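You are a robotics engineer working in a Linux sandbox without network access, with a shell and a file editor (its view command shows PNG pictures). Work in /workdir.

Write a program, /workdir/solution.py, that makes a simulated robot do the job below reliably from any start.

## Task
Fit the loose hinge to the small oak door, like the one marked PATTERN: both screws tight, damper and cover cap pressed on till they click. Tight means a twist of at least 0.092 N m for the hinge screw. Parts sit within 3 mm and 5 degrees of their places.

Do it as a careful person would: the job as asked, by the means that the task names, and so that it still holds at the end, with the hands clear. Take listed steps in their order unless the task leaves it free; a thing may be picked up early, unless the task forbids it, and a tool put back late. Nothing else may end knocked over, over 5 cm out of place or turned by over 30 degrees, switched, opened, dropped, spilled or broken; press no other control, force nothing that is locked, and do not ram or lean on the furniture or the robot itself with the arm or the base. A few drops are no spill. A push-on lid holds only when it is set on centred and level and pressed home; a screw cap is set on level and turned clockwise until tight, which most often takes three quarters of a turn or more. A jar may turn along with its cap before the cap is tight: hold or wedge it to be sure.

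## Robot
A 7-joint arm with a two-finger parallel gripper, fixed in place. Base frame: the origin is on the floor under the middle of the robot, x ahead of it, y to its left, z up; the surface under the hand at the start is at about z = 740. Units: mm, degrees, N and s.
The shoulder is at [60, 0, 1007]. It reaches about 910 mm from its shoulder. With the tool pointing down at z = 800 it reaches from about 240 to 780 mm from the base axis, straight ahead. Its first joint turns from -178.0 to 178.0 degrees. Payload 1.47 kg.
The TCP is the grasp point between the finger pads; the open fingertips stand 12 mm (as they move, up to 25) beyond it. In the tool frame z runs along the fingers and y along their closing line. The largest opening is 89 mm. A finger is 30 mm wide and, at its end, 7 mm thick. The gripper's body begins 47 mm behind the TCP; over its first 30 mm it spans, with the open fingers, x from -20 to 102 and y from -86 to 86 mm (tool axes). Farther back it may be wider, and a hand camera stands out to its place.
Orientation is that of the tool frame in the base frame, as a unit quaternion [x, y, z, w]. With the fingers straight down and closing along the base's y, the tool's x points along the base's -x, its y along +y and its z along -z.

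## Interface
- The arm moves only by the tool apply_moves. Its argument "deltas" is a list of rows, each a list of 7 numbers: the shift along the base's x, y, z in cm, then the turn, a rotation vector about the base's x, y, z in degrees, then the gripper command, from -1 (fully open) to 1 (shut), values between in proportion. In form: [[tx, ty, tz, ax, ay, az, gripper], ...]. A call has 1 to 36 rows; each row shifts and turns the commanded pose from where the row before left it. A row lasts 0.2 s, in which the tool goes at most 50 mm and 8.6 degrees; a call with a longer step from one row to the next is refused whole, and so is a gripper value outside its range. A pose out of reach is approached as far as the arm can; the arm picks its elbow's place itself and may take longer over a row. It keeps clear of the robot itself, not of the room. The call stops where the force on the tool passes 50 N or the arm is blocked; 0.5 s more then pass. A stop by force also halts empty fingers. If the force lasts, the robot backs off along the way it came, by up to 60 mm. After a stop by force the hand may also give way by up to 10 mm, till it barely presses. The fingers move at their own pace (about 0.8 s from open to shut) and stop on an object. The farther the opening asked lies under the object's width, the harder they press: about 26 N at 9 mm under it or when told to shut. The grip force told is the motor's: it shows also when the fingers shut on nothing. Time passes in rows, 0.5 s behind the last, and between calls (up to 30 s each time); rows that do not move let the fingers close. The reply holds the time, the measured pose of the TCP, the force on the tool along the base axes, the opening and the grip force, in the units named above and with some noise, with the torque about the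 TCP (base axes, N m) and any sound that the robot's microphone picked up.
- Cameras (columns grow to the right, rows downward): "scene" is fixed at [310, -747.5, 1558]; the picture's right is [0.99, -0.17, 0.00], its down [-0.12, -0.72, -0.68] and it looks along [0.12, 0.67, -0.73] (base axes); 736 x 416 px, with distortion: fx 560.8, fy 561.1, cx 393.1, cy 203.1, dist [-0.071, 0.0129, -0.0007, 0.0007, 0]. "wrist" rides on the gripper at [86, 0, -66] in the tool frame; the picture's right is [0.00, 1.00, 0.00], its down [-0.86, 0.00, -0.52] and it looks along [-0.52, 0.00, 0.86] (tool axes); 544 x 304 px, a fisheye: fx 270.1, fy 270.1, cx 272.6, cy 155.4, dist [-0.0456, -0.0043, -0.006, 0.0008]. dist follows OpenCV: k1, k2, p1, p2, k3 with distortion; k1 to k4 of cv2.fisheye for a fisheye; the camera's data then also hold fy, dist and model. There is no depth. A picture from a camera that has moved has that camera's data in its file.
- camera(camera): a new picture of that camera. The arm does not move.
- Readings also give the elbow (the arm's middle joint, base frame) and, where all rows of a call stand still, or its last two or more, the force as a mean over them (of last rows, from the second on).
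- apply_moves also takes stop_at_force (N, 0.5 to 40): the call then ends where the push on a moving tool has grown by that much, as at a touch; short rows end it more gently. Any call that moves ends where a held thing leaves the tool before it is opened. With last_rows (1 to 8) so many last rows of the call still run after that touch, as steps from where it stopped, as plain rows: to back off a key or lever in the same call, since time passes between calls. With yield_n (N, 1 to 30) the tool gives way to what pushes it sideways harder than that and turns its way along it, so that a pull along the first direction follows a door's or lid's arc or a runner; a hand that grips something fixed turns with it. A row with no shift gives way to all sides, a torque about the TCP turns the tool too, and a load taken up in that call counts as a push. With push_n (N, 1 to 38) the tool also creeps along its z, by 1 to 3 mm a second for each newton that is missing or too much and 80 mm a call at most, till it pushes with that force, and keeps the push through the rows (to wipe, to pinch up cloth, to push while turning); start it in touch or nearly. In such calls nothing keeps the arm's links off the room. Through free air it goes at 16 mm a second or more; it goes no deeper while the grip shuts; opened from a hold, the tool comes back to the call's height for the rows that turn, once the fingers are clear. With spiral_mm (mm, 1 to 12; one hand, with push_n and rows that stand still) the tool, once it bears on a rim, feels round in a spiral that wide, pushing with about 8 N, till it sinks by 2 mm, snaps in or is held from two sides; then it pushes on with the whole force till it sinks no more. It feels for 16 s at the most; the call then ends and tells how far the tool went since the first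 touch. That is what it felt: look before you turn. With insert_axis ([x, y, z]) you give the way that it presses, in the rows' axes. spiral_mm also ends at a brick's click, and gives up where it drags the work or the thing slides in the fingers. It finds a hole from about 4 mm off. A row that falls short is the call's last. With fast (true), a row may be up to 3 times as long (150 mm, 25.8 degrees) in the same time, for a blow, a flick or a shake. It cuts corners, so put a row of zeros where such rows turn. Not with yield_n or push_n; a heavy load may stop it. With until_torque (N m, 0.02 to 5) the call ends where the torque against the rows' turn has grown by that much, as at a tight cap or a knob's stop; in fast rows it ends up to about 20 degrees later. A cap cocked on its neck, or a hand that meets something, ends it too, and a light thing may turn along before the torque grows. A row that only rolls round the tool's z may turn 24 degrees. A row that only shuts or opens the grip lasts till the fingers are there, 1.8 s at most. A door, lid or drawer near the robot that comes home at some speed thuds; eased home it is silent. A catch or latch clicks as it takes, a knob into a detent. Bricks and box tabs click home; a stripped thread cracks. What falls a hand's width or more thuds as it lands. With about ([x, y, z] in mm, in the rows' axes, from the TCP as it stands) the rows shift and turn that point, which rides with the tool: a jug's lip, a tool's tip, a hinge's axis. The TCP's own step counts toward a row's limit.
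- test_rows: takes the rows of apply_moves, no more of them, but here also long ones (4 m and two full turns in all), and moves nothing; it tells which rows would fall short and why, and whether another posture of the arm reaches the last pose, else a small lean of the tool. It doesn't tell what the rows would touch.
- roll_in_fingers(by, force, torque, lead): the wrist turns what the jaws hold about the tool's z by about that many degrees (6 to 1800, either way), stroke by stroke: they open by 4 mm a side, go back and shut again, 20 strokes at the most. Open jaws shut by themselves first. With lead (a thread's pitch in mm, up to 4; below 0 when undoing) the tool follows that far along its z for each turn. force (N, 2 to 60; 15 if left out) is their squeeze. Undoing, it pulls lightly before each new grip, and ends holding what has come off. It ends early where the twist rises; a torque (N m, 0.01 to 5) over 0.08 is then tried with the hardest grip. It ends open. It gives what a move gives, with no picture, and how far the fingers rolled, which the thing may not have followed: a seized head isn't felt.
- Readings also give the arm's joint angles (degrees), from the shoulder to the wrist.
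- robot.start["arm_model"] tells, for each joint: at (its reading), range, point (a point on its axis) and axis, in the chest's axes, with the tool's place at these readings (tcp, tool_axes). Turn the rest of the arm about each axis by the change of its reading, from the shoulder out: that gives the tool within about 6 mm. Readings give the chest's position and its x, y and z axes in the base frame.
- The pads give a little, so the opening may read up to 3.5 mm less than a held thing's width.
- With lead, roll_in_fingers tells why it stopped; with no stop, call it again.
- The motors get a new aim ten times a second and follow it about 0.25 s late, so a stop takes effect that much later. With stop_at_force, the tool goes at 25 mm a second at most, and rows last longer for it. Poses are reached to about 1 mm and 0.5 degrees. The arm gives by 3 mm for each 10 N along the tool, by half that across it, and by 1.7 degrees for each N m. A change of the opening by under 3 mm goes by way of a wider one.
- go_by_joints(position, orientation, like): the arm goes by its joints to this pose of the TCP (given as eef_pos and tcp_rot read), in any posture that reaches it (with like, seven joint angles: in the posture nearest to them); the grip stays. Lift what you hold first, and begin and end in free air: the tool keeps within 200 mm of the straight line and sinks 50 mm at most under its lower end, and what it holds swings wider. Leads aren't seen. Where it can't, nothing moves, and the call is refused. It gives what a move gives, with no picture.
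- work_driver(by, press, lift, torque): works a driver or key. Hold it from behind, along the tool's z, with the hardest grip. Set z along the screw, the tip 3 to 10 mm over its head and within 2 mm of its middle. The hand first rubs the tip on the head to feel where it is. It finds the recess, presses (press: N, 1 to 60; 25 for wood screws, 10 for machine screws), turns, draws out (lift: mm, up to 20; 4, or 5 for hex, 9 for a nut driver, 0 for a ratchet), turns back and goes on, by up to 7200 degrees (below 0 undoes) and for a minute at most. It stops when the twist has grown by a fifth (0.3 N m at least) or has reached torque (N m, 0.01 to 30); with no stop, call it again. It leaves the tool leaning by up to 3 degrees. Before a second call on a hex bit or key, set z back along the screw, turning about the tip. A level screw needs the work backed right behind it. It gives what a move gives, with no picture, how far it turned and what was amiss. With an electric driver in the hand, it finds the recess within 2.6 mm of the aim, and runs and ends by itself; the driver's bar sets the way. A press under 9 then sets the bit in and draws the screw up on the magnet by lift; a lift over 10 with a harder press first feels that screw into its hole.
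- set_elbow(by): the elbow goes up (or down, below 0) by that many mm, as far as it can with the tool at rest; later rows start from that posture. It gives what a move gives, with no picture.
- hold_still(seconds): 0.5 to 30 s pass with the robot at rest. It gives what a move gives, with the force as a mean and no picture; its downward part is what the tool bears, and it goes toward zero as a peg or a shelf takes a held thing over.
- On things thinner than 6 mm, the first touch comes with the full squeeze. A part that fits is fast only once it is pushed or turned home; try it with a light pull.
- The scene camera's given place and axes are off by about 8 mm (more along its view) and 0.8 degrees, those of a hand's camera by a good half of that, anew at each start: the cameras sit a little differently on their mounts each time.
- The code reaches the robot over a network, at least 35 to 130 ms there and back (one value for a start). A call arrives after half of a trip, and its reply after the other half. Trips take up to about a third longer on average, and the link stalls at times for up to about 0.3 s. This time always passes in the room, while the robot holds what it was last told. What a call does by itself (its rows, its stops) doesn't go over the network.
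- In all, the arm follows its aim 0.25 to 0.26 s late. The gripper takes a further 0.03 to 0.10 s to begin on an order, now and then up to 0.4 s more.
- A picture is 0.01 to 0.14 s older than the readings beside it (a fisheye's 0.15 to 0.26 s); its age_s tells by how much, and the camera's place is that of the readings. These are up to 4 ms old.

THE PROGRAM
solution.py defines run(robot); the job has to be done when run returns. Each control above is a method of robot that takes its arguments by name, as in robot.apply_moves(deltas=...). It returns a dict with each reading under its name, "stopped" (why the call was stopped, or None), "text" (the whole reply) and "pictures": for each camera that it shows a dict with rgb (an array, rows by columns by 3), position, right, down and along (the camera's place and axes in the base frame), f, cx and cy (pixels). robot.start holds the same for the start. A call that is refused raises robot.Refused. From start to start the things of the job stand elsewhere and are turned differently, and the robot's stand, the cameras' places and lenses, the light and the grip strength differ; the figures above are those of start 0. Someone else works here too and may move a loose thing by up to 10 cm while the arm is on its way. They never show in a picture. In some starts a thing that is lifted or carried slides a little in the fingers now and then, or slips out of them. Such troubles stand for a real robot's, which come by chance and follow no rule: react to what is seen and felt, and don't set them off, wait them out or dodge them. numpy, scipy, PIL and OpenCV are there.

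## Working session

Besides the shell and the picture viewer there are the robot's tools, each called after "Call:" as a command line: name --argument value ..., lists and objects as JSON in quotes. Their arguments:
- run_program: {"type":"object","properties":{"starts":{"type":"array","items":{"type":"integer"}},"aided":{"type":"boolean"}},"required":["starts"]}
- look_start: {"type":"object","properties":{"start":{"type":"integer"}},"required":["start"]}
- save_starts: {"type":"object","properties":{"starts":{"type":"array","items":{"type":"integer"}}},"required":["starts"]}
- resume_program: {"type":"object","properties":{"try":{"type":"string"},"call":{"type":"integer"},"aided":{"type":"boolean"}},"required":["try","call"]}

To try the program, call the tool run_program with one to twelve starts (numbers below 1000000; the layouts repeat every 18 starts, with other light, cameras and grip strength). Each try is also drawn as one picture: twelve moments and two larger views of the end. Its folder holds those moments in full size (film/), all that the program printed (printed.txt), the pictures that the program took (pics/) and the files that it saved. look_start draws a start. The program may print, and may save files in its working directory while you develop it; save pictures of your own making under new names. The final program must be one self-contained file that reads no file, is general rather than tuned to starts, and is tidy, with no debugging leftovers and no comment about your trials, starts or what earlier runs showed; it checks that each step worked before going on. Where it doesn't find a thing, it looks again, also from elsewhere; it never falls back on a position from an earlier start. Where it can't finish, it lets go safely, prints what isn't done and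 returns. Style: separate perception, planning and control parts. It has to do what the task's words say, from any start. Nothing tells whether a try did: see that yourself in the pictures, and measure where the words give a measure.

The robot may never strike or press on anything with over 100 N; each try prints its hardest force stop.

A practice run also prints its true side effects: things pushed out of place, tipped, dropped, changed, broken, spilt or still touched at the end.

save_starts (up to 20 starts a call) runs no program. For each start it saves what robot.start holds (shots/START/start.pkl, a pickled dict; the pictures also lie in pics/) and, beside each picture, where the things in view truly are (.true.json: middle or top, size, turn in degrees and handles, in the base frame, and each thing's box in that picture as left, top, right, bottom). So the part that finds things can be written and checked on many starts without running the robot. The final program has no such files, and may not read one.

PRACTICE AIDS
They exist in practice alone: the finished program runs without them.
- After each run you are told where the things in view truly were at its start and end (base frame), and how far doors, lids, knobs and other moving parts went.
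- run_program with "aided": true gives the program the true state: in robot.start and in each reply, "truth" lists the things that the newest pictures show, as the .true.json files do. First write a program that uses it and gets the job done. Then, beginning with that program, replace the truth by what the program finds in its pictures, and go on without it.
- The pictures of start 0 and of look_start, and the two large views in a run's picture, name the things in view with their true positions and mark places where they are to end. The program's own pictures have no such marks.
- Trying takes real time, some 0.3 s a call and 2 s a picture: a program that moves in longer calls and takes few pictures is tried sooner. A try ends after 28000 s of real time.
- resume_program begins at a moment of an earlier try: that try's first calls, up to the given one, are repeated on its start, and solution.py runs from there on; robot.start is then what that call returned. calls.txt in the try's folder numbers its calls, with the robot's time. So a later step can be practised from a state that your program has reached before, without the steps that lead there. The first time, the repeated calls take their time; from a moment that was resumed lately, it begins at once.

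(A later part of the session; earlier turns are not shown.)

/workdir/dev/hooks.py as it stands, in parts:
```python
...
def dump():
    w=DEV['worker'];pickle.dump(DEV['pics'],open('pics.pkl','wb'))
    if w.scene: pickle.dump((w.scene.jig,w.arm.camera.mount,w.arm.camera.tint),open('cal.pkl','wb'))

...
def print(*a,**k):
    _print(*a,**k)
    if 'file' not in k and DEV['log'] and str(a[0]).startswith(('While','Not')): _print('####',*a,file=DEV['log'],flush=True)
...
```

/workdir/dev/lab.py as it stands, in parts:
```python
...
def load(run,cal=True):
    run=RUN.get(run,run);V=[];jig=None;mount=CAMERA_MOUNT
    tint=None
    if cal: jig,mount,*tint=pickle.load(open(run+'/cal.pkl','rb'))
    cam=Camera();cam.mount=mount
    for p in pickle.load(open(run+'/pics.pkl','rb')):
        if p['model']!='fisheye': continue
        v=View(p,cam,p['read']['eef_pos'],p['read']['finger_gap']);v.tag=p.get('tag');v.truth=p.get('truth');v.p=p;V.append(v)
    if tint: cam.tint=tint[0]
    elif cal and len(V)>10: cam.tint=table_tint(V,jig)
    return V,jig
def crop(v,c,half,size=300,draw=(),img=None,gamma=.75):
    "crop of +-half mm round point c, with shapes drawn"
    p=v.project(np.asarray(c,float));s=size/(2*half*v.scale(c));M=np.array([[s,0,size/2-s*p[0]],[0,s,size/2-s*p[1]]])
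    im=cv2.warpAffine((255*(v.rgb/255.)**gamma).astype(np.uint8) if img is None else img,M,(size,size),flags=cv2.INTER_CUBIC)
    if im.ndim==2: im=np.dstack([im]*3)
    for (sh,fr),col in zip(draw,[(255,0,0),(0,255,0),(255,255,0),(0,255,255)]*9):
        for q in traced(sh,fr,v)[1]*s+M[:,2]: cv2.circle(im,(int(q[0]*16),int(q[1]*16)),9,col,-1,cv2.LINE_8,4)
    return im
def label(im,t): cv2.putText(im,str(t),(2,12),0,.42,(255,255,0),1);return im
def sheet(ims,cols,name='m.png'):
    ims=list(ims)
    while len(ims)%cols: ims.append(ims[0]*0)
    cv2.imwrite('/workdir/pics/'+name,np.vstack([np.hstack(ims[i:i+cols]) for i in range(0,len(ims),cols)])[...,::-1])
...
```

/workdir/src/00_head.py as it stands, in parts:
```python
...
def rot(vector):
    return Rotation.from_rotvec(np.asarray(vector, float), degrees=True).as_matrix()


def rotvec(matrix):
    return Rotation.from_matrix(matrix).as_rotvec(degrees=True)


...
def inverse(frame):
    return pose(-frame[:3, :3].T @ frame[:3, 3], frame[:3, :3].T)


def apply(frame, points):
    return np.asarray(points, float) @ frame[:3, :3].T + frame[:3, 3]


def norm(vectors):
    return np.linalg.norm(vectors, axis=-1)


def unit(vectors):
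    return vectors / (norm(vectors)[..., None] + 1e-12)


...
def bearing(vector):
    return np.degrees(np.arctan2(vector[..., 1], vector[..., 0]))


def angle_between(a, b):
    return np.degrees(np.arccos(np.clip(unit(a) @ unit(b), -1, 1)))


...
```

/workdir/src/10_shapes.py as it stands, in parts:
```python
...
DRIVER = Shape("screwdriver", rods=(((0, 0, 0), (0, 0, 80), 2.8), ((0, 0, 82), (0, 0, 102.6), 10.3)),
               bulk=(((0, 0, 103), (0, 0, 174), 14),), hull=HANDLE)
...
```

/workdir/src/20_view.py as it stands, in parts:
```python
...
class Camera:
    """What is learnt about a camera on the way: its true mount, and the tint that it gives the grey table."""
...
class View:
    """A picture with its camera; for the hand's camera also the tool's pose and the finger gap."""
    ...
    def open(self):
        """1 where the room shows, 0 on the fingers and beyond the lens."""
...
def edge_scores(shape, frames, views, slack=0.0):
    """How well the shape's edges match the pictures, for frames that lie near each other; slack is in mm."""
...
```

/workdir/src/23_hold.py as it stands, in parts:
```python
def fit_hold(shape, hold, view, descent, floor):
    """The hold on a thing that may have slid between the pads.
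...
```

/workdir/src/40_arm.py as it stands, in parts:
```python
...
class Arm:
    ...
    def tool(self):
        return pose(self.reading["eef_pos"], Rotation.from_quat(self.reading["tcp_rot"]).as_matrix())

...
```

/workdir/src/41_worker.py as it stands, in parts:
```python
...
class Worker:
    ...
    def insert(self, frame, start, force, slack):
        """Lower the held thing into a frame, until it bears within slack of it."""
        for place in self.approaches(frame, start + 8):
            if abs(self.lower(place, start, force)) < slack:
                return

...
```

```bash
cd /workdir && cat > dev/t25.py <<'EOT'
import sys; sys.path.insert(0,'/workdir/dev')
from lab import *
import re
def cases(pat):
    out=[]
    for run in sorted(glob.glob('/workdir/runs/'+pat)):
        if not os.path.exists(run+'/pics.pkl'): continue
        L=open(run+'/log.txt').read().split('\n');idx=[i for i,l in enumerate(L) if 'hold screwdriver' in l and 'true' in l]
        if not idx: continue
        V,jig=load(run)
        for i in idx[:8]:
            l=L[i];c=int(l.split('[')[1].split(']')[0]);v=[v for v in V if v.p['call']<=c][-1]
            z=eval(re.search(r'-> (\[.*?\])',L[i-1])[1])[2];descent=v.tool[2,3]-jig[2,3]-z
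            t=[t for t in v.truth if 'driver' in t['name']][0]
            out.append(dict(name=run[-11:]+' %d'%c,v=v,hold=v.p['hold'],descent=descent,floor=jig[2,3]+(30.4 if t['centre'][2]-jig[2,3]-87-descent>15 else 0),t=t))
    return out
if __name__=='__main__':
    C=cases('0[34][2348]_*');pickle.dump([{**c,'v':(c['v'].p,c['v'].camera.mount,c['v'].camera.tint)} for c in C],open('/workdir/dev/holds.pkl','wb'));ims=[]
    for c in C:
        v=c['v'];fr=v.tool@inverse(fit_hold(DRIVER,c['hold'],v,c['descent'],c['floor']));e=apply(fr,DRIVER.middle)-c['t']['centre']
        print(c['name'],'grip %.0f'%rotvec(inverse(c['hold'])[:3,:3]@rot((0,0,-bearing(c['hold'][:3,1])*-1-90))@rot((0,180,0)))[1],'err %.1f'%norm(e),'tilt %.1f'%angle_between(fr[:3,2],Z),c['t']['tilt'],end=' | ')
        if norm(e)>2.2: ims+=[label(crop(v,apply(fr,(0,0,50)),45,300,gamma=.6),c['name']),crop(v,apply(fr,(0,0,50)),45,300,[(DRIVER,fr)],gamma=.6)]
    sheet(ims[:12],4)
EOT
python3 dev/t25.py
```

```text
/033_start5 248 grip -10 err 0.4 tilt 0.3 0 | 038_start32 257 grip -15 err 0.1 tilt 0.1 0 | 038_start35 324 grip -0 err 0.5 tilt 0.1 0 | 038_start35 364 grip -0 err 0.7 tilt 0.5 0 | 038_start35 489 grip -0 err 0.9 tilt 0.4 1 | 038_start35 529 grip -0 err 0.8 tilt 0.4 1 | 038_start35 651 grip -0 err 0.8 tilt 0.2 0 | 038_start35 691 grip -0 err 0.2 tilt 0.1 1 | 038_start35 817 grip 0 err 0.8 tilt 0.1 0 | 038_start35 856 grip 0 err 1.1 tilt 1.0 0 | 038_start37 400 grip -20 err 0.7 tilt 0.3 1 | 038_start37 440 grip -20 err 0.6 tilt 0.3 0 | 038_start41 309 grip -10 err 0.7 tilt 7.7 7 | 043_start43 236 grip 0 err 1.6 tilt 0.3 0 | 043_start46 482 grip -30 err 1.2 tilt 0.5 2 | 043_start47 270 grip -5 err 0.9 tilt 0.0 0 | 043_start47 333 grip -5 err 0.9 tilt 1.6 1 | 043_start54 295 grip -10 err 1.3 tilt 0.6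 0 | 043_start54 344 grip -50 err 10.1 tilt 10.8 3 | 044_start57 349 grip -45 err 3.2 tilt 2.0 0 | 044_start57 412 grip -42 err 5.8 tilt 0.1 4 | 044_start57 565 grip -50 err 8.4 tilt 3.0 4 | 044_start57 607 grip -53 err 9.6 tilt 1.1 7 | 044_start57 706 grip -54 err 8.4 tilt 0.5 7 | 044_start57 748 grip -54 err 8.7 tilt 0.1 7 | 044_start57 848 grip -54 err 7.6 tilt 0.2 6 | 044_start57 890 grip -54 err 6.1 tilt 0.3 5 | 044_start74 404 grip -0 err 1.1 tilt 3.1 2 | 
```

View /workdir/pics/m.png

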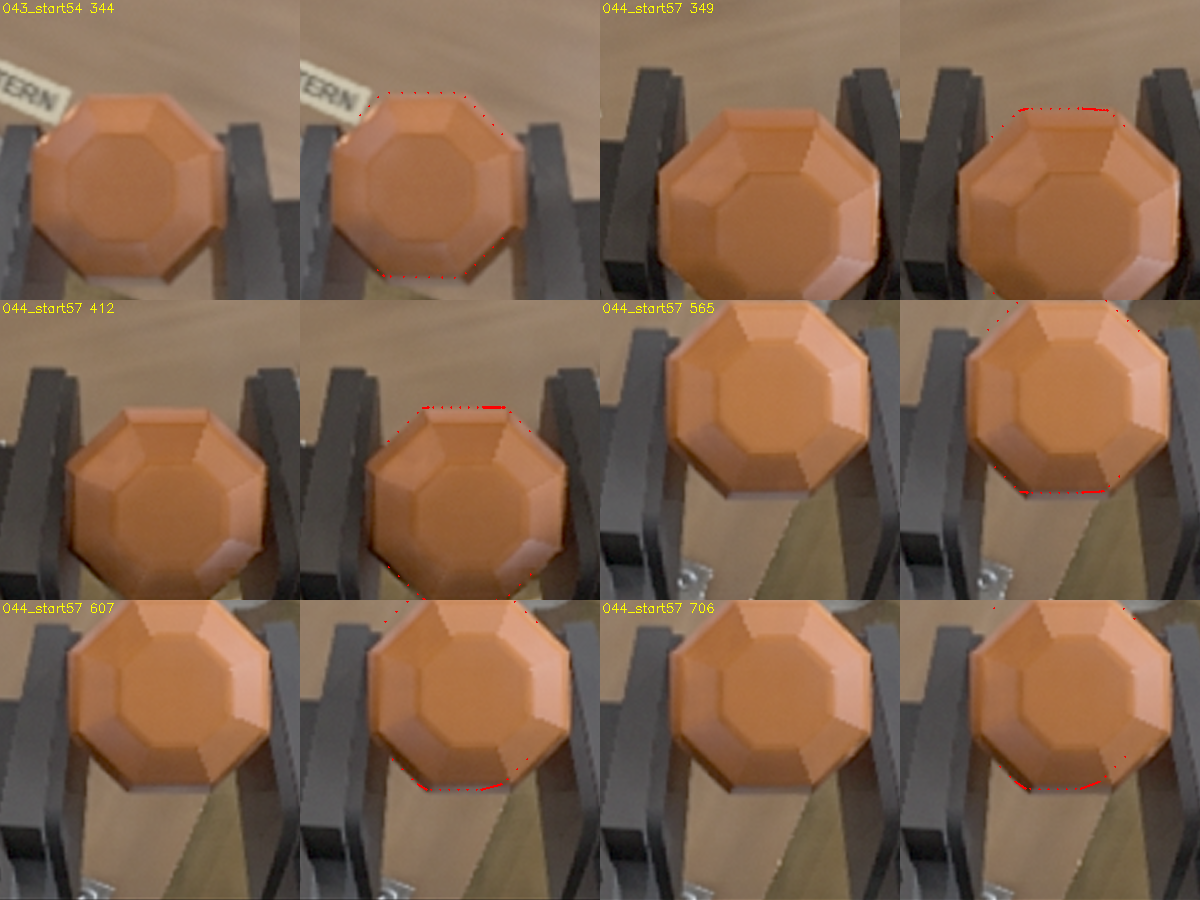

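```bash
cd /workdir && cat > dev/t26.py <<'EOT'
import sys; sys.path.insert(0,'/workdir/dev')
from lab import *
C=pickle.load(open('/workdir/dev/holds.pkl','rb'))
for c in C:
    p,m,t=c['v'];cam=Camera();cam.mount,cam.tint=m,t;c['v']=View(p,cam,p['read']['eef_pos'],p['read']['finger_gap'])
if __name__=='__main__':
  for r in (5.5,6,6.5,7):
    D=replace(DRIVER,rings=((0,0,174,r),));o=[]
    for c in C[18:27]:
        v=c['v'];fr=v.tool@inverse(fit_hold(D,c['hold'],v,c['descent'],c['floor']));e=apply(fr,D.middle)-c['t']['centre']
        o.append('%.1f(%.2f)'%(e@unit(np.cross(v.tool[:3,1],Z)),edge_scores(D,[fr],[v],.3)[0]))
    print(r,*o)
EOT
python3 dev/t26.py
```

```text
5.5 -10.1(0.50) -2.9(0.82) -5.8(0.74) 8.7(0.52) 10.3(0.72) 9.4(0.74) 8.5(0.71) 7.5(0.67) 5.9(0.69)
6 7.6(0.73) -2.9(0.92) -5.8(0.74) -12.6(0.56) 10.3(0.72) 9.4(0.74) 8.5(0.68) 7.1(0.65) 5.9(0.67)
6.5 8.0(0.59) -2.9(0.84) -5.8(0.77) 5.6(0.68) 10.3(0.71) 9.4(0.71) 8.5(0.67) 7.1(0.63) 5.9(0.67)
7 5.7(0.71) -2.9(0.93) -5.8(0.78) -13.0(0.61) 10.3(0.68) 8.2(0.71) 8.5(0.69) 7.1(0.67) 5.5(0.64)
```

```bash
cd /workdir && wc -l src/*.py && cat src/00_head.py src/10_shapes.py src/20_view.py
```

```text
  102 src/00_head.py
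  195 src/10_shapes.py
  222 src/20_view.py
  179 src/21_parts.py
   92 src/22_scene.py
   17 src/23_hold.py
   76 src/30_kin.py
   34 src/31_plan.py
  122 src/32_grips.py
  201 src/33_planner.py
  107 src/40_arm.py
  265 src/41_worker.py
  202 src/50_job.py
    9 src/90_run.py
 1823 total
"""Fit a cup hinge to a door: seat it, drive both screws tight, clip on the damper and the cover cap.

The file has five parts: geometry, shapes of the things, perception, planning, and control with the job itself.
Lengths are in mm, angles in degrees, poses are 4 x 4 matrices in the base frame unless named otherwise.
"""
import itertools
from contextlib import suppress
from dataclasses import dataclass, replace
from functools import cache, cached_property, partial
from typing import Callable

import cv2
import numpy as np
from scipy.spatial.transform import Rotation

# ======================================================================================================================
# Geometry
# ======================================================================================================================

X, Y, Z = np.eye(3)


def rot(vector):
    return Rotation.from_rotvec(np.asarray(vector, float), degrees=True).as_matrix()


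def rotvec(matrix):
    return Rotation.from_matrix(matrix).as_rotvec(degrees=True)


def pose(position=(0, 0, 0), rotation=np.eye(3)):
    result = np.eye(4)
    result[:3, :3], result[:3, 3] = rotation, position
    return result


def shift(x=0.0, y=0.0, z=0.0):
    return pose((x, y, z))


def turn(x=0.0, y=0.0, z=0.0):
    return pose(rotation=rot((x, y, z)))


def inverse(frame):
    return pose(-frame[:3, :3].T @ frame[:3, 3], frame[:3, :3].T)


def apply(frame, points):
    return np.asarray(points, float) @ frame[:3, :3].T + frame[:3, 3]


def norm(vectors):
    return np.linalg.norm(vectors, axis=-1)


def unit(vectors):
    return vectors / (norm(vectors)[..., None] + 1e-12)


def wrap(angle):
    return (angle + 180) % 360 - 180


def bearing(vector):
    return np.degrees(np.arctan2(vector[..., 1], vector[..., 0]))


def angle_between(a, b):
    return np.degrees(np.arccos(np.clip(unit(a) @ unit(b), -1, 1)))


def distance(frame, other):
    return norm(frame[:3, 3] - other[:3, 3])


def hand_down(heading, pitch=0.0):
    """Tool orientation with the fingers down and the camera's side towards heading; pitch swings the tips that way."""
    return rot(heading * Z) @ np.diag([1.0, -1, -1]) @ rot(pitch * Y)


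def heading_of(tool):
    """The heading of a tool pose (or of many) that points roughly down."""
    return np.degrees(np.arctan2(tool[..., 0, 1] + tool[..., 1, 0], tool[..., 0, 0] - tool[..., 1, 1]))


def lattice(*axes):
    return np.stack(np.meshgrid(*axes, indexing="ij"), -1).astype(float)


def score_of(entry):
    return entry[0]


class Trouble(Exception):
    """A step did not work."""


class Slip(Trouble):
    """What the fingers held has left them."""


# ======================================================================================================================
# Shapes of the things
# ======================================================================================================================

@dataclass(frozen=True, eq=False)
class Shape:
    """Boxes (x0, x1, y0, y1, z0, z1), level rings (x, y, z, radius) and rods (end, end, radius) in a thing's frame.

    The bulk is made of further rods, which take up room but give no reliable edges; the hull, if there is one, lists
    the corners of a convex part that shows by its silhouette alone.
    """
    name: str
    boxes: tuple = ()
    rings: tuple = ()
    rods: tuple = ()
    bulk: tuple = ()
    hull: np.ndarray = None
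    spacing: float = 2.0

    @cache
    def cloud(self, spacing=1.2):
        """Points that fill the shape."""
        points = [box_points(box, spacing) for box in self.boxes]
        for first, last, radius in self.rods + self.bulk:
            ring = circle(np.subtract(last, first), 1, spacing / radius)[0]
            points += [centre + size * ring for centre in line(first, last, spacing) for size in line(0, radius, spacing)]
        return np.concatenate(points)

    @cached_property
    def middle(self):
        points = self.cloud(20)
        return (points.min(0) + points.max(0)) / 2

    @cached_property
    def size(self):
        return np.ptp(self.cloud(20), axis=0).max()

    def hides(self, points, eye):
        """Which of the points lie behind the shape, seen from the eye."""
        boxes, sight = np.reshape(self.boxes, (-1, 1, 3, 2)), unit(eye - points)
        crossings = (boxes - points[..., None]) / (sight[..., None] + 1e-9)
        hidden = (crossings.max(3).min(2) > np.maximum(crossings.min(3).max(2), 0.3)).any(0)
        for first, last, radius in self.rods + self.bulk:
            length, axis = norm(np.subtract(last, first)), unit(np.subtract(last, first))
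            height, climb = (points - first) @ axis, sight @ axis + 1e-9
            offset, drift = points - first - height[:, None] * axis, sight - climb[:, None] * axis
            near, far = np.sort([-height / climb, (length - height) / climb], 0)
            closest = np.clip(-(offset * drift).sum(1) / (norm(drift) ** 2 + 1e-9), np.maximum(near, 0.3), far)
            hidden |= (far > 0.3) & (norm(offset + closest[:, None] * drift) < radius - 0.2)
        return hidden

    @cached_property
    def creases(self):
        """Points and directions of the rings and of those box edges that don't lie flat in another box's face."""
        boxes, parts = np.reshape(self.boxes, (-1, 3, 2)), []
        for box in boxes:
            for first, last in itertools.combinations(np.array(list(itertools.product(*box)), float), 2):
                if np.count_nonzero(first - last) == 1:
                    points, directions = stroke(first, last, self.spacing)
                    round_about = points[:, None, None] + box_points((-0.01, 0.01) * 3, 1)[:, None]
                    filled = ((round_about > boxes[..., 0]) & (round_about < boxes[..., 1])).all(3).any(2).sum(1)
                    parts.append((points[filled % 4 > 0], directions[filled % 4 > 0]))
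        for *centre, radius in self.rings:
            ring, directions = circle(Z, radius, 2)
            parts.append((ring + centre, directions))
        return parts

    def outline(self, eye):
        """Points on the edges that show from the eye, and the edges' directions there."""
        parts = list(self.creases)
        for *ends, radius in self.rods:
            first, last = np.array(ends, float)
            side = radius * unit(np.cross(last - first, eye - first))
            for end, other, offset in ((first, last, side), (last, first, -side)):
                ring, directions = circle(end - other, radius, self.spacing)
                shown = ((eye - end) @ (end - other) > 0) | (ring @ (eye - end) > 0)
                parts += [(end + ring[shown], directions[shown]), stroke(end + offset, other + offset, self.spacing)]
        points, directions = map(np.concatenate, zip(*parts))
        shown = ~self.hides(points, eye)
        parts = [(points[shown], directions[shown])] + ([] if self.hull is None else silhouette(self.hull, eye))
        return map(np.concatenate, zip(*parts))


def line(first, last, spacing):
    return np.linspace(first, last, int(np.linalg.norm(np.subtract(last, first)) / spacing) + 2)


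def stroke(first, last, spacing):
    """Points between two ends, and the direction at each."""
    points = line(first, last, spacing)
    return (points[1:] + points[:-1]) / 2, unit(np.diff(points, axis=0))


def silhouette(corners, eye):
    """The strokes that bound a convex body, seen from the eye."""
    seen = (corners - eye) @ np.linalg.svd([corners.mean(0) - eye])[2].T
    rim = corners[cv2.convexHull(np.float32(seen[:, 1:] / seen[:, :1]), returnPoints=False)[:, 0]]
    return [stroke(first, last, 2) for first, last in zip(rim, np.roll(rim, 1, 0))]


def circle(axis, radius, spacing):
    """Points round the origin and the directions along the circle."""
    axis = unit(np.asarray(axis, float))
    angles = np.linspace(0, 360, max(12, int(2 * np.pi * radius / spacing)), endpoint=False)
    spokes = rot(angles[:, None] * axis) @ unit(np.cross(axis, Y))
    return radius * spokes, np.cross(axis, spokes)


def box_points(box, spacing):
    return lattice(*(line(low, high, spacing) for low, high in np.reshape(box, (3, 2)))).reshape(-1, 3)


def over(points, boxes, margin=0):
    """Which of the points lie over any of the boxes, widened by the margin."""
    x, y, _ = points.T
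    return np.min([np.max([box[0] - x, x - box[1], box[2] - y, y - box[3]], 0) for box in boxes], 0) < margin


# The jig's frame has its origin on the table under the door's cup hole, y towards the PATTERN hinge, z up.
TABLE_HEIGHT = 740
JIG = Shape("jig", spacing=6, rings=((0, 0, 30.5, 17.1), (6, 24, 30.5, 2.3), (6, -24, 30.5, 2.3)), boxes=(
    (-22.6, 124.8, -58.2, 238.2, 12, 30.4),   # door
    (-86, 141.3, -75.3, 255.3, 1.2, 12),      # base board
    (-85.3, -64.6, -75, 255, 12, 38.2),       # front rail
    (124.9, 140.7, -75, 255, 12, 28),         # back rail
    (10.3, 90.3, -75, -59, 12, 30.5),         # side blocks
    (10.3, 90.3, 238.8, 255, 12, 30.5),
    (38.5, 62.5, -75.3, -46, 31.5, 33.5),     # clamps
    (38.5, 62.5, 225.6, 255.3, 31.5, 33.5),
    (-84.8, 56.5, -155.3, -104.8, 1, 13.8),   # stand of the screwdriver
    (15.5, 56, -155, -105, 13.8, 60.4),
    (5, 145.8, 290, 350.6, 1.2, 6),           # rest for the hinge
    (35.2, 50.5, 290, 350.6, 6, 22.4)))
CUP_RADIUS, CUP_FLOOR = 17.5, 19
TABLE = (-355, 465, -400, 425)
KEEP_OUT = ((68, 176, -600, -199, 0, 19), (69, 165, -600, -204, 0, 42), (69, 130, -600, -303, 0, 54),   # the lamp board
            (197, 415, -600, -242, 0, 330))                                                            # and its sign
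CLAMPS = ((36, 65, -77, -44), (36, 65, 223, 257))   # these glint like screws
# Where a part that slips out would be hard to get at: the cups, the hinges, the slot behind the front rail, the stand.
PITFALLS = ((-22, 20, -20, 20), (-22, 20, 160, 200), (-95, 25, -40, 40), (-95, 25, 140, 220), (-70, -20, -75, 255),
            (-90, 90, -190, -75), (0, 75, -170, -90))
WAYPOINTS = ((-120, -60, 0), (-120, 80, 0), (-120, 270, 0), (45, 0, 0), (45, 80, 0), (60, 260, 0), (120, -60, 0))
HINGE_PLACE, PATTERN_PLACE = shift(0, 0, 31.5), shift(0, 180, 31.5)
SCREW_PLACES = shift(6, 24, 35), shift(6, -24, 35)
DRIVER_PLACE, STAND_DEPTH = shift(35.5, -130, 6) @ turn(z=22.5), 54
SWAY = (-25, 96, -190, -70, 235, 235)   # covers the screwdriver where it sticks, leaning any way, in the mouth of its stand

# The hinge's frame has its origin in the middle of the cup, level with the flange's underside; the arm points to -x.
HINGE = Shape("hinge", rods=(((0, 0, 0), (0, 0, 0.7), 18.7),),
              bulk=(((0, 0, -11.5), (0, 0, 0), 17), ((-4, -2, 8.8), (-15, -2, 8.8), 4), ((-4, 2, 8.8), (-15, 2, 8.8), 4)),
              boxes=((-90, -15.1, -9, 9, 8.2, 21.1), (-3.2, 16.1, -32.1, -9.2, 0.6, 1.5), (-3.2, 16.1, 9.2, 32.1, 0.6, 1.5),
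                     (10.8, 16.1, -9.2, 9.2, 0.6, 1.5)),
              rings=((-31, 0, 21.1, 3.5), (-70, 0, 21.1, 3.5), (-50, 0, 21.4, 3.6), (6, 24, 1.5, 2.7), (6, -24, 1.5, 2.7)))
SCREW = Shape("screw", rods=(((0, 0, -15), (0, 0, -1.5), 2.6), ((0, 0, -1.5), (0, 0, 1.6), 4.6)), spacing=1)
DAMPER = Shape("damper", rods=(((14, 0, 15), (27, 0, 15), 2.8), ((27, 0, 15), (30, 0, 15), 4.3)), boxes=(
    (-13.9, 13.9, -11.9, 11.9, 9.6, 20.3), (-13.9, 13.9, -11.9, -9.6, 0, 9.6), (-13.9, 13.9, 9.6, 11.9, 0, 9.6)))
CAP = Shape("cover cap", boxes=(
    (-16.8, 16.8, -11.8, 11.8, 8.6, 12.3), (-16.8, 16.8, -11.8, -9.9, 0, 8.6), (-16.8, 16.8, 9.9, 11.8, 0, 8.6)))
HANDLE = np.array([rot(angle * Z) @ (radius, 0, z) for angle in np.arange(22.5, 360, 45)
                   for z, radius in ((102.6, 12.4), (115, 14.1), (163.6, 14.1), (170.6, 12.2), (174, 7.4))])
DRIVER = Shape("screwdriver", rods=(((0, 0, 0), (0, 0, 80), 2.8), ((0, 0, 82), (0, 0, 102.6), 10.3)),
               bulk=(((0, 0, 103), (0, 0, 174), 14),), hull=HANDLE)
DAMPER_PLACE, CAP_PLACE = shift(-31, 0, 12.6), shift(-70, 0, 12.6)

# How each thing can rest on a level surface; upright first, upside down last.
SCREW_LYING, DRIVER_LYING, UPSIDE_DOWN = turn(y=80), turn(y=90), turn(x=180)
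CLIP_RESTS = (turn(), turn(y=-90), turn(x=90), turn(x=-90), UPSIDE_DOWN)
RESTS = {HINGE: (turn(y=-14),), SCREW: (turn(), SCREW_LYING), DAMPER: CLIP_RESTS, CAP: CLIP_RESTS, DRIVER: (DRIVER_LYING,)}

CAMERA_TILT = 31.1
CAMERA_MOUNT = shift(86, 0, -66) @ turn(y=-CAMERA_TILT) @ turn(z=90)
FULL_GAP = 89


def fingertip(gap):
    """How far the fingertips stand beyond the TCP."""
    return np.interp(gap, [24, 40, 60, FULL_GAP], [25, 24, 20.7, 12])


def finger_boxes(gap):
    tip, inner = fingertip(gap), gap / 2
    return [(-15, 15, *sorted((side * inner, side * (inner + thickness))), tip - far, tip - near)
            for side in (1, -1) for thickness, near, far in ((7, 0, 11), (14, 11, 42), (21, 42, 58), (42, 58, 80))]


@cache
def hand_points(gap):
    """Points of the fingers, their links, the gripper's body with its camera, and the wrist."""
    links = 58 + gap / 3
    body = ((-9, 9, -links, links, -77, -40), (-32, 32, -56, 56, -100, -46), (-40, 40, -56, 56, -185, -100),
            (-61, -30, -20, 20, -125, -84), (37, 114, -16, 16, -135, -66), (-41, 41, -41, 41, -300, -185))
    return np.concatenate([box_points(box, 4 + (box[3] - box[2]) / 3) for box in finger_boxes(gap)]
                          + [box_points(box, 21) for box in body])


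# ======================================================================================================================
# Perception
# ======================================================================================================================

def blur(image, sigma):
    return cv2.GaussianBlur(image, (0, 0), sigma)


def pick(image, pixels):
    """The image's values at pixel positions; zero outside of it."""
    flat = pixels.reshape(-1, 2).astype(np.float32)
    rows = np.pad(flat, ((0, 1024 - len(flat) % 1024), (0, 0))).reshape(-1, 1024, 2)
    values = cv2.remap(image, rows, None, cv2.INTER_LINEAR).reshape(-1, *image.shape[2:])
    return values[:len(flat)].reshape(pixels.shape[:-1] + image.shape[2:])


def doubled(directions):
    """Unit directions in a picture with their angle doubled, which makes opposite ones alike."""
    return np.stack([directions[..., 0] ** 2 - directions[..., 1] ** 2, 2 * directions.prod(-1)], -1)


class Camera:
    """What is learnt about a camera on the way: its true mount, and the tint that it gives the grey table."""

    def __init__(self):
        self.mount, self.tint = CAMERA_MOUNT, np.zeros(3, np.float32)


class View:
    """A picture with its camera; for the hand's camera also the tool's pose and the finger gap."""

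    def __init__(self, picture, camera, tcp=None, gap=None):
        self.rgb, self.camera, self.gap, self.softened = picture["rgb"], camera, gap, {}
        self.focal, self.centre = np.array([picture["f"], picture["fy"]]), np.array([picture["cx"], picture["cy"]])
        self.distortion, self.fisheye = np.array(picture["dist"]), picture["model"] == "fisheye"
        axes = rot(rotvec(np.array([picture["right"], picture["down"], picture["along"]]).T))
        self.tool = pose(picture["position"], axes) @ inverse(CAMERA_MOUNT)
        if tcp is not None:
            self.tool[:3, 3] = tcp

    @property
    def frame(self):
        return self.tool @ self.camera.mount

    @property
    def eye(self):
        return self.frame[:3, 3]

    def pixels(self, points):
        """Where points given in the camera's own frame show."""
        k, sideways = self.distortion, points[..., :2]
        radius = np.hypot(points[..., :1], points[..., 1:2]) + 1e-9
        angle = np.minimum(np.arctan2(radius, points[..., 2:]), 1.3)
        if self.fisheye:
            ideal = sideways * (angle / radius * np.polyval([*k[::-1], 1], angle ** 2))
        else:
            flat, square = sideways * np.tan(angle) / radius, np.tan(angle) ** 2
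            ideal = flat * (np.polyval([k[4], k[1], k[0], 1], square) + 2 * flat @ k[[3, 2], None]) + square * k[[3, 2]]
        return ideal * self.focal + self.centre

    def project(self, points):
        return self.pixels(apply(inverse(self.frame), points))

    def rays(self, pixels):
        """The directions in which the hand's camera sees these pixels."""
        flat = cv2.fisheye.undistortPoints(((pixels - self.centre) / self.focal)[None], np.eye(3), self.distortion)[0]
        return np.c_[flat, np.ones(len(flat))] @ self.frame[:3, :3].T

    def sample(self, image, points):
        return pick(image, self.project(points))

    def scale(self, point):
        """Pixels per mm at a point."""
        return self.focal[0] / norm(point - self.eye)

    @cached_property
    def open(self):
        """1 where the room shows, 0 on the fingers and beyond the lens."""
        mask = np.full(self.rgb.shape[:2], not self.fisheye, np.uint8)
        if self.fisheye:
            cv2.circle(mask, np.rint(self.centre).astype(int), int(0.99 * self.focal[0]), 1, -1)
            for box in finger_boxes(self.gap):
                corners = self.pixels(apply(inverse(self.camera.mount), box_points(box, 15)))
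                cv2.fillConvexPoly(mask, cv2.convexHull(np.rint(corners).astype(np.int32)), 0)
        return cv2.erode(mask, np.ones((3, 3)), borderValue=0).astype(np.float32)

    @cached_property
    def colours(self):
        """Logarithmic brightness, yellowness and redness."""
        red, green, blue = np.log(blur(self.rgb.astype(np.float32), 0.6) + 12).transpose(2, 0, 1)
        return np.dstack([(red + green + blue) / 3, green - blue, red - green])

    @property
    def true_colours(self):
        return self.colours - self.camera.tint

    @cached_property
    def edges(self):
        """The doubled direction across the edge at each pixel, scaled by how much it stands out from its neighbours."""
        along_x, along_y = (cv2.Scharr(self.colours, -1, *order, scale=1 / 32) for order in ((1, 0), (0, 1)))
        strength = (along_x ** 2 + along_y ** 2).sum(2)
        field = np.dstack([(along_x ** 2 - along_y ** 2).sum(2), 2 * (along_x * along_y).sum(2)])
        return field * (self.open / np.sqrt((strength + 2e-4) * (blur(strength, 2.5) + 4e-4)))[..., None]

    def soft_edges(self, sigma):
        sigma = round(2 * sigma) / 2
        if sigma not in self.softened:
            self.softened[sigma] = blur(self.edges, sigma) * (1 + sigma ** 2) ** 0.5 if sigma else self.edges
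        return self.softened[sigma]


def nudge(frame, step, anchor):
    """The frame shifted by step[:3] and turned by step[3:6], along the anchor's axes and about its origin."""
    return anchor @ pose(step[:3], rot(step[3:6])) @ inverse(anchor) @ frame


def traced(shape, frame, view):
    """The shape's edge points in sight, their pixels and the directions across the edges in the picture."""
    points, directions = shape.outline(apply(inverse(frame), view.eye))
    pixels = view.project(apply(frame, points))
    across = unit(view.project(apply(frame, points + 0.1 * directions)) - pixels) @ [[0, 1], [-1, 0]]
    shown = pick(view.open, pixels) > 0.5
    return points[shown], pixels[shown], across[shown]


def edge_scores(shape, frames, views, slack=0.0):
    """How well the shape's edges match the pictures, for frames that lie near each other; slack is in mm."""
    frames = np.asarray(frames)
    middle, total, count = frames[len(frames) // 2], np.zeros(len(frames)), 20
    for view in views:
        points, _, across = traced(shape, middle, view)
        field = view.soft_edges(slack * view.scale(middle[:3, 3]))
        seen = inverse(view.frame) @ frames
        pixels = view.pixels(points @ seen[:, :3, :3].transpose(0, 2, 1) + seen[:, None, :3, 3])
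        total += np.einsum("fpk,pk->f", pick(field, pixels), doubled(across))
        count += len(points)
    return total / count


def match_edges(shape, frame, view, reach):
    """For each edge point, the picture's edge within about reach pixels: points, normals, line offsets and weights."""
    points, pixels, across = traced(shape, frame, view)
    steps = np.arange(-2 * reach - 1, 2 * reach + 1.1, 0.5)
    profile = np.einsum("psk,pk->ps", pick(view.edges, pixels[:, None] + steps[:, None] * across[:, None]), doubled(across))
    before, here, after = profile[:, :-4], profile[:, 2:-2], profile[:, 4:]
    peaks = np.minimum(here, 1.2) * (here >= np.maximum(profile[:, 1:-3], profile[:, 3:-1])) * (here > 0.15)
    best = np.arange(len(points)), np.argmax(peaks * np.exp(-0.5 * (steps[2:-2] / reach) ** 2), 1)
    between = np.clip((after - before) / np.maximum(4 * here - 2 * after - 2 * before, 1e-3), -0.5, 0.5)
    return points, across, (pixels * across).sum(1) + steps[2:-2][best[1]] + between[best], peaks[best]


def align(shape, frame, views, spread, reaches=(4, 3, 2, 1.5, 1, 1), anchor=None, mount_spread=np.zeros(6)):
    """Pull the shape's edges onto those in the pictures, and return its frame.

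    The spreads say how far the frame (see nudge) and the camera's mount may be off; the camera takes the better mount.
    """
    anchor = pose(apply(frame, shape.middle)) if anchor is None else anchor
    spread = np.r_[spread, mount_spread]
    free, step = np.flatnonzero(spread), np.zeros(12)

    def seen_as(view, step):
        return nudge(nudge(frame, step, anchor), step[6:], view.frame)

    def errors(step):
        return np.concatenate([(view.project(apply(seen_as(view, step), points)) * across).sum(1) - offsets
                               for view, (points, across, offsets, _) in zip(views, matches)])

    for reach in reaches:
        matches = [match_edges(shape, seen_as(view, step), view, reach) for view in views]
        trust, error = np.concatenate([match[3] for match in matches]), errors(step)
        slopes = np.stack([(errors(step + 0.01 * np.eye(12)[k]) - error) / 0.01 for k in free], 1)
        change = np.zeros(len(free))
        for _ in range(4):
            weighted = slopes.T * trust / (1 + ((error + slopes @ change) / (0.6 * reach)) ** 2) / 2
            change = -np.linalg.solve(weighted @ slopes + np.diag(spread[free] ** -2.0),
                                      weighted @ error + step[free] / spread[free] ** 2)
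        step[free] += change
    views[0].camera.mount = views[0].camera.mount @ inverse(pose(step[6:9], rot(step[9:])))
    return nudge(frame, step, anchor)


def guess_jig(views):
    """The two likeliest frames of the jig, from the colours of its pine frame and its oak door seen from above."""
    cell, half, centre = 6.0, 56, np.array([30.0, 95, 0])
    ground = lattice(*[np.arange(-1200, 1200, cell)] * 2, [TABLE_HEIGHT + 22])[:, :, 0]
    tints, cover = 0, 0.3
    for view in views:
        shown = view.sample(view.open, ground)
        tint = view.sample(blur(view.colours, 1), ground)[..., 1:] * (shown[..., None] * np.float32([1, 1.5]))
        tints += np.clip(tint - blur(tint, 12) * (shown / (blur(shown, 12) + 1e-3))[..., None], -0.25, 0.25)
        cover += shown[..., None]
    x, y = np.moveaxis(lattice(*[np.arange(-half, half + 1) * cell] * 2) + centre[:2], -1, 0)
    template = np.zeros((*x.shape, 2), np.float32)
    for box in JIG.boxes[::-1]:
        template[(x > box[0]) & (x < box[1]) & (y > box[2]) & (y < box[3])] = (0.35, 0.5) if box is JIG.boxes[0] else (0.55, 0.35)
    template = blur(template, 0.8) - blur(template, 5)
    found = []
    for heading in range(0, 360, 4):
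        turned = cv2.warpAffine(template, cv2.getRotationMatrix2D((half, half), heading, 1), x.shape)
        _, score, _, (column, row) = cv2.minMaxLoc(cv2.matchTemplate(tints / cover, turned, cv2.TM_CCORR))
        place = shift(*ground[row + half, column + half, :2], TABLE_HEIGHT)
        found.append((score, place @ turn(z=heading) @ pose(-centre)))
    frames = [frame for _, frame in sorted(found, key=score_of, reverse=True)]
    return frames[0], next(frame for frame in frames if angle_between(frame[:3, 0], frames[0][:3, 0]) > 25)


def find_jig(views):
    """The jig's frame, the correction of the camera's mount, and how well the edges match with both."""
    results = []
    for guess in guess_jig(views):
        frames = [nudge(guess, (x, y, 0, 0, 0, heading), guess @ pose(JIG.middle))
                  for x, y, heading in itertools.product(range(-15, 16, 5), range(-15, 16, 5), (-3, -1.5, 0, 1.5, 3))]
        results += zip(edge_scores(JIG, frames, views, slack=4), frames)
    return calibrate(max(results, key=score_of)[1], views, (8, 6, 4, 3, 2, 1.5, 1))


def calibrate(jig, views, reaches):
    """Fit the jig's frame and the camera's mount together; the camera takes the new mount."""
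    jig = align(JIG, jig, views, (10, 10, 5, 0, 0, 3), reaches, mount_spread=(5, 5, 8, 1, 1, 1))
    return jig, edge_scores(JIG, [jig], views)[0]
```

```bash
cd /workdir && cat src/21_parts.py
```

```text
def disc(radius, thickness=-1):
    size = int(np.ceil(radius))
    return cv2.circle(np.zeros((2 * size + 1,) * 2, np.uint8), (size, size), int(round(radius)), 1, thickness)


def brass_cue(colours, scale):
    """A small yellow spot with grey all round it: the adjusting screw on the hinge's arm."""
    yellow = blur(colours[..., 1], 0.8 * scale)
    return (yellow - cv2.dilate(yellow, disc(6.5 * scale, 1))) / 0.12


def blue_cue(colours, scale):
    return blur(np.clip((-colours[..., 1] - colours[..., 2] - 0.2) / 0.25, 0, 1), 6 * scale)


def orange_cue(colours, scale):
    return blur(np.clip(np.minimum(colours[..., 2] - 0.38, colours[..., 1] - 0.15) / 0.12, 0, 1), 11 * scale)


def patches(image, length):
    """What is left of the image without all that runs on straight for the given length."""
    size, background = int(length / 2), 0
    for angle in np.radians(np.arange(0, 180, 15)):
        end = np.rint(size * np.array([np.cos(angle), np.sin(angle)])).astype(int)
        bar = cv2.line(np.zeros((2 * size + 1,) * 2, np.uint8), size - end, size + end, 1)
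        background = np.maximum(background, cv2.morphologyEx(image, cv2.MORPH_OPEN, bar))
    return np.maximum(image - background, 0)


def greyness(colours):
    return np.clip((0.25 - norm(colours[..., 1:])) / 0.1, 0, 1)


def dark_cue(colours, scale):
    """A grey patch of the cap's size that is darker than the surface round it."""
    dark = patches(6 - blur(colours[..., 0], scale), 52 * scale)
    return 1.5 * blur(np.minimum(dark / 0.3, 1) * greyness(colours), 7 * scale)


def glint_cue(colours, scale):
    """A small patch of fine grey detail."""
    detail = blur(norm(colours - blur(colours, 1.5 * scale)), 1.5 * scale)
    return blur(np.clip((patches(detail, 26 * scale) - 0.005) / 0.04, 0, 1.5) * greyness(colours), 2.5 * scale)


def spot(views, cue, heights, plausible):
    """Points that stand out by the cue in several views, best first, with their votes."""
    maps, points = [], []
    for view in views:
        scale = view.focal[0] * -view.frame[2, 2] / (view.eye[2] - heights[0] - 10)
        response = (cue(view.true_colours, scale) * view.open).astype(np.float32)
        rows, columns = np.nonzero((response == cv2.dilate(response, np.ones((9, 9)))) & (response > 0.1))
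        best = np.argsort(-response[rows, columns])[:60]
        rays = view.rays(np.vstack([np.c_[columns[best], rows[best]], view.centre]))
        points.append(view.eye + rays[:, None] * ((heights - view.eye[2]) / rays[:, 2:])[..., None])
        maps.append(np.clip(response, 0, 1))
    points = np.concatenate(points).reshape(-1, 3)
    points = points[plausible(points)]
    weights = np.array([view.sample(view.open, points) * view.scale(points) ** 2 for view in views])
    weights /= weights.max(0) + 1e-9
    values = np.sqrt([view.sample(response, points) for view, response in zip(views, maps)])
    votes = ((weights * values).sum(0) / np.maximum(weights.sum(0) + 0.2, 2)) ** 2
    found = []
    while len(found) < 8 and votes.max(initial=0) > 0.06:
        found.append((points[votes.argmax()], votes.max()))
        votes[norm((points - found[-1][0])[:, :2]) < 14] = 0
    return found


def table_tint(views, jig):
    """The tint that the bare table has in these pictures."""
    points = apply(jig, box_points((-250, 300, -100, 400, 0, 0), 20))
    points = points[Terrain(jig).above(points, 30) > -1]
    tints = np.concatenate([view.sample(view.colours, points)[view.sample(view.open, points) == 1] for view in views])
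    return np.median(tints, 0) * np.float32([0, 1, 1])


def best_views(views, point, terrain, count=5):
    """The nearest views that have the point in sight."""
    clear = [view for view in views if view.sample(view.open, point) > 0.5
             and terrain.above(line(point + 5 * Z, view.eye, 4)).min() > 0]
    return sorted(clear, key=lambda view: -view.scale(point))[:count]


def best_of(shape, groups, views, slack, spread):
    """Align the best frames out of groups of similar ones; returns the best score and its frame."""
    scores = [edge_scores(shape, frames, views, slack) for frames in groups]
    results = []
    for index in np.argsort([-score.max() for score in scores])[:4]:
        frame = align(shape, groups[index][scores[index].argmax()], views, spread, np.linspace(1 + 2 * slack, 1, 5))
        results.append((edge_scores(shape, [frame], views)[0], frame))
    return max(results, key=score_of)


def fit_hinge(views, brass, _floor):
    """The hinge's score and frame, given the place of its brass screw."""
    leans = [turn(z=yaw) @ turn(y=pitch) @ turn(x=roll) @ shift(50, 0, -21.4)
             for yaw in (-4, 0, 4) for pitch in (10, 0, -8, -16, -26) for roll in range(-36, 37, 12)]
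    groups = [pose(brass) @ turn(z=heading) @ np.array(leans) for heading in range(0, 360, 12)]
    return best_of(HINGE, groups, views, 1.2, (3, 3, 3, 10, 10, 5))


def driver_in_stand(stand, views):
    """The frame of the screwdriver that is down in its stand, or stuck on the way in."""
    seated = align(DRIVER, stand, views, (0.2, 0.2, 0, 1.5, 1.5, 10), (8, 6, 4, 3, 2, 1), stand @ shift(z=30))
    depths = np.array([shift(z=-depth) for depth in range(2, STAND_DEPTH - 8, 3)])
    groups = [stand @ shift(z=STAND_DEPTH) @ turn(x, y) @ depths for x, y in itertools.product(range(-21, 22, 3), repeat=2)]
    score, stuck = best_of(DRIVER, groups, views, 2, (5, 5, 5, 3, 3, 10))
    return stuck if distance(stuck, stand) > 8 and score > edge_scores(DRIVER, [seated], views)[0] + 0.2 else seated


def fallen_driver(handle, views):
    """The frame of the screwdriver that lies or leans with its handle round a point."""
    leans = [turn(y=lean) @ shift(x, y, -z) for lean in range(50, 116, 4) for x in (-8, 0, 8) for y in (-3, 0, 3)
             for z in range(115, 166, 10)]
    groups = np.array([pose(handle) @ turn(z=heading) @ np.array(leans) for heading in range(0, 360, 4)])
    frame = max((best_of(DRIVER, third, views, 2, (8, 8, 8, 5, 5, 5)) for third in np.split(groups, 3)), key=score_of)[1]
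    return pose(frame[:3, 3]) @ turn(z=bearing(frame[:3, 2])) @ turn(y=angle_between(frame[:3, 2], Z))


def fit_driver(stand, views, handle, _floor):
    """The screwdriver's score and frame, given a point in its handle."""
    *aside, height = apply(inverse(stand), handle)
    standing = height > 105 and norm(aside) < 18 + (height - 105) / 2
    frame = driver_in_stand(stand, views) if standing else fallen_driver(handle, views)
    return edge_scores(DRIVER, [frame], views)[0], frame


def resting(shape, rest):
    """The frame of a shape that rests, turned by rest, on the plane z = 0 with its middle over the origin."""
    return shift(*-apply(rest, shape.middle)[:2], -apply(rest, shape.cloud())[:, 2].min()) @ rest


def level_shifts(radius, step):
    return np.array([pose(offset) for offset in box_points((-radius, radius) * 2 + (0, 0), step)[::2]])


def fit_clip(shape, radius, views, point, floor):
    """The score and frame of the damper or cap that rests on a level floor within radius of the point."""
    feet = level_shifts(radius, radius / 7) @ shift(*point[:2], floor)
    rests = [resting(shape, rest) for rest in RESTS[shape]]
    groups = [feet @ turn(z=heading) @ rest for rest in rests for heading in range(0, 360, 10)]
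    return best_of(shape, groups, views, radius / 14, (3, 3, 0, 0, 0, 10))


SCREW_CORE = np.concatenate([circle(Z, radius, 2)[0] + height * Z for height, radius in (
    (-13.5, 1.8), (-11, 1.8), (-8.5, 1.8), (-6, 1.8), (-3.5, 1.8), (-1, 3.9), (0, 3.9), (1, 3.7), (1.5, 2))])


def screw_scorer(views, point):
    """Scores frames near the point by their edges and by the shine of bare metal, which a shadow lacks."""
    shines = []
    for view in views:
        bright = cv2.morphologyEx(view.colours[..., 0], cv2.MORPH_TOPHAT, disc(5 * view.scale(point)))
        shines.append(np.clip((bright - 0.03) / 0.2, 0, 1) * greyness(view.true_colours) * view.open)

    def scores(frames, slack=0.3):
        cores = np.array([apply(frame, SCREW_CORE) for frame in frames])
        shine = np.mean([view.sample(image, cores).mean(1) for view, image in zip(views, shines)], 0)
        return edge_scores(SCREW, frames, views, slack) + shine

    return scores


def fit_screw(views, point, floor):
    """The score and frame of a screw that stands, lies or, less likely, stands on its head on a level floor near the point."""
    scores, feet = screw_scorer(views, point), level_shifts(8.5, 1.4) @ shift(*point[:2], floor)

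    def best(frames):
        return max(zip(scores(frames), frames), key=score_of)

    def polished(frame):
        anchor = pose(apply(frame, SCREW.middle))
        return best(np.concatenate([level_shifts(1.2, 0.35) @ anchor @ turn(z=yaw) @ inverse(anchor) @ frame
                                    for yaw in (-6, -3, 0, 3, 6)]))

    standing, inverted = (polished(best(feet @ resting(SCREW, rest))[1]) for rest in (turn(), UPSIDE_DOWN))
    lying = max((best(feet @ turn(z=heading) @ resting(SCREW, SCREW_LYING)) for heading in range(0, 360, 10)), key=score_of)
    return max(standing, polished(lying[1]), (inverted[0] - 0.15, inverted[1]), key=score_of)
```

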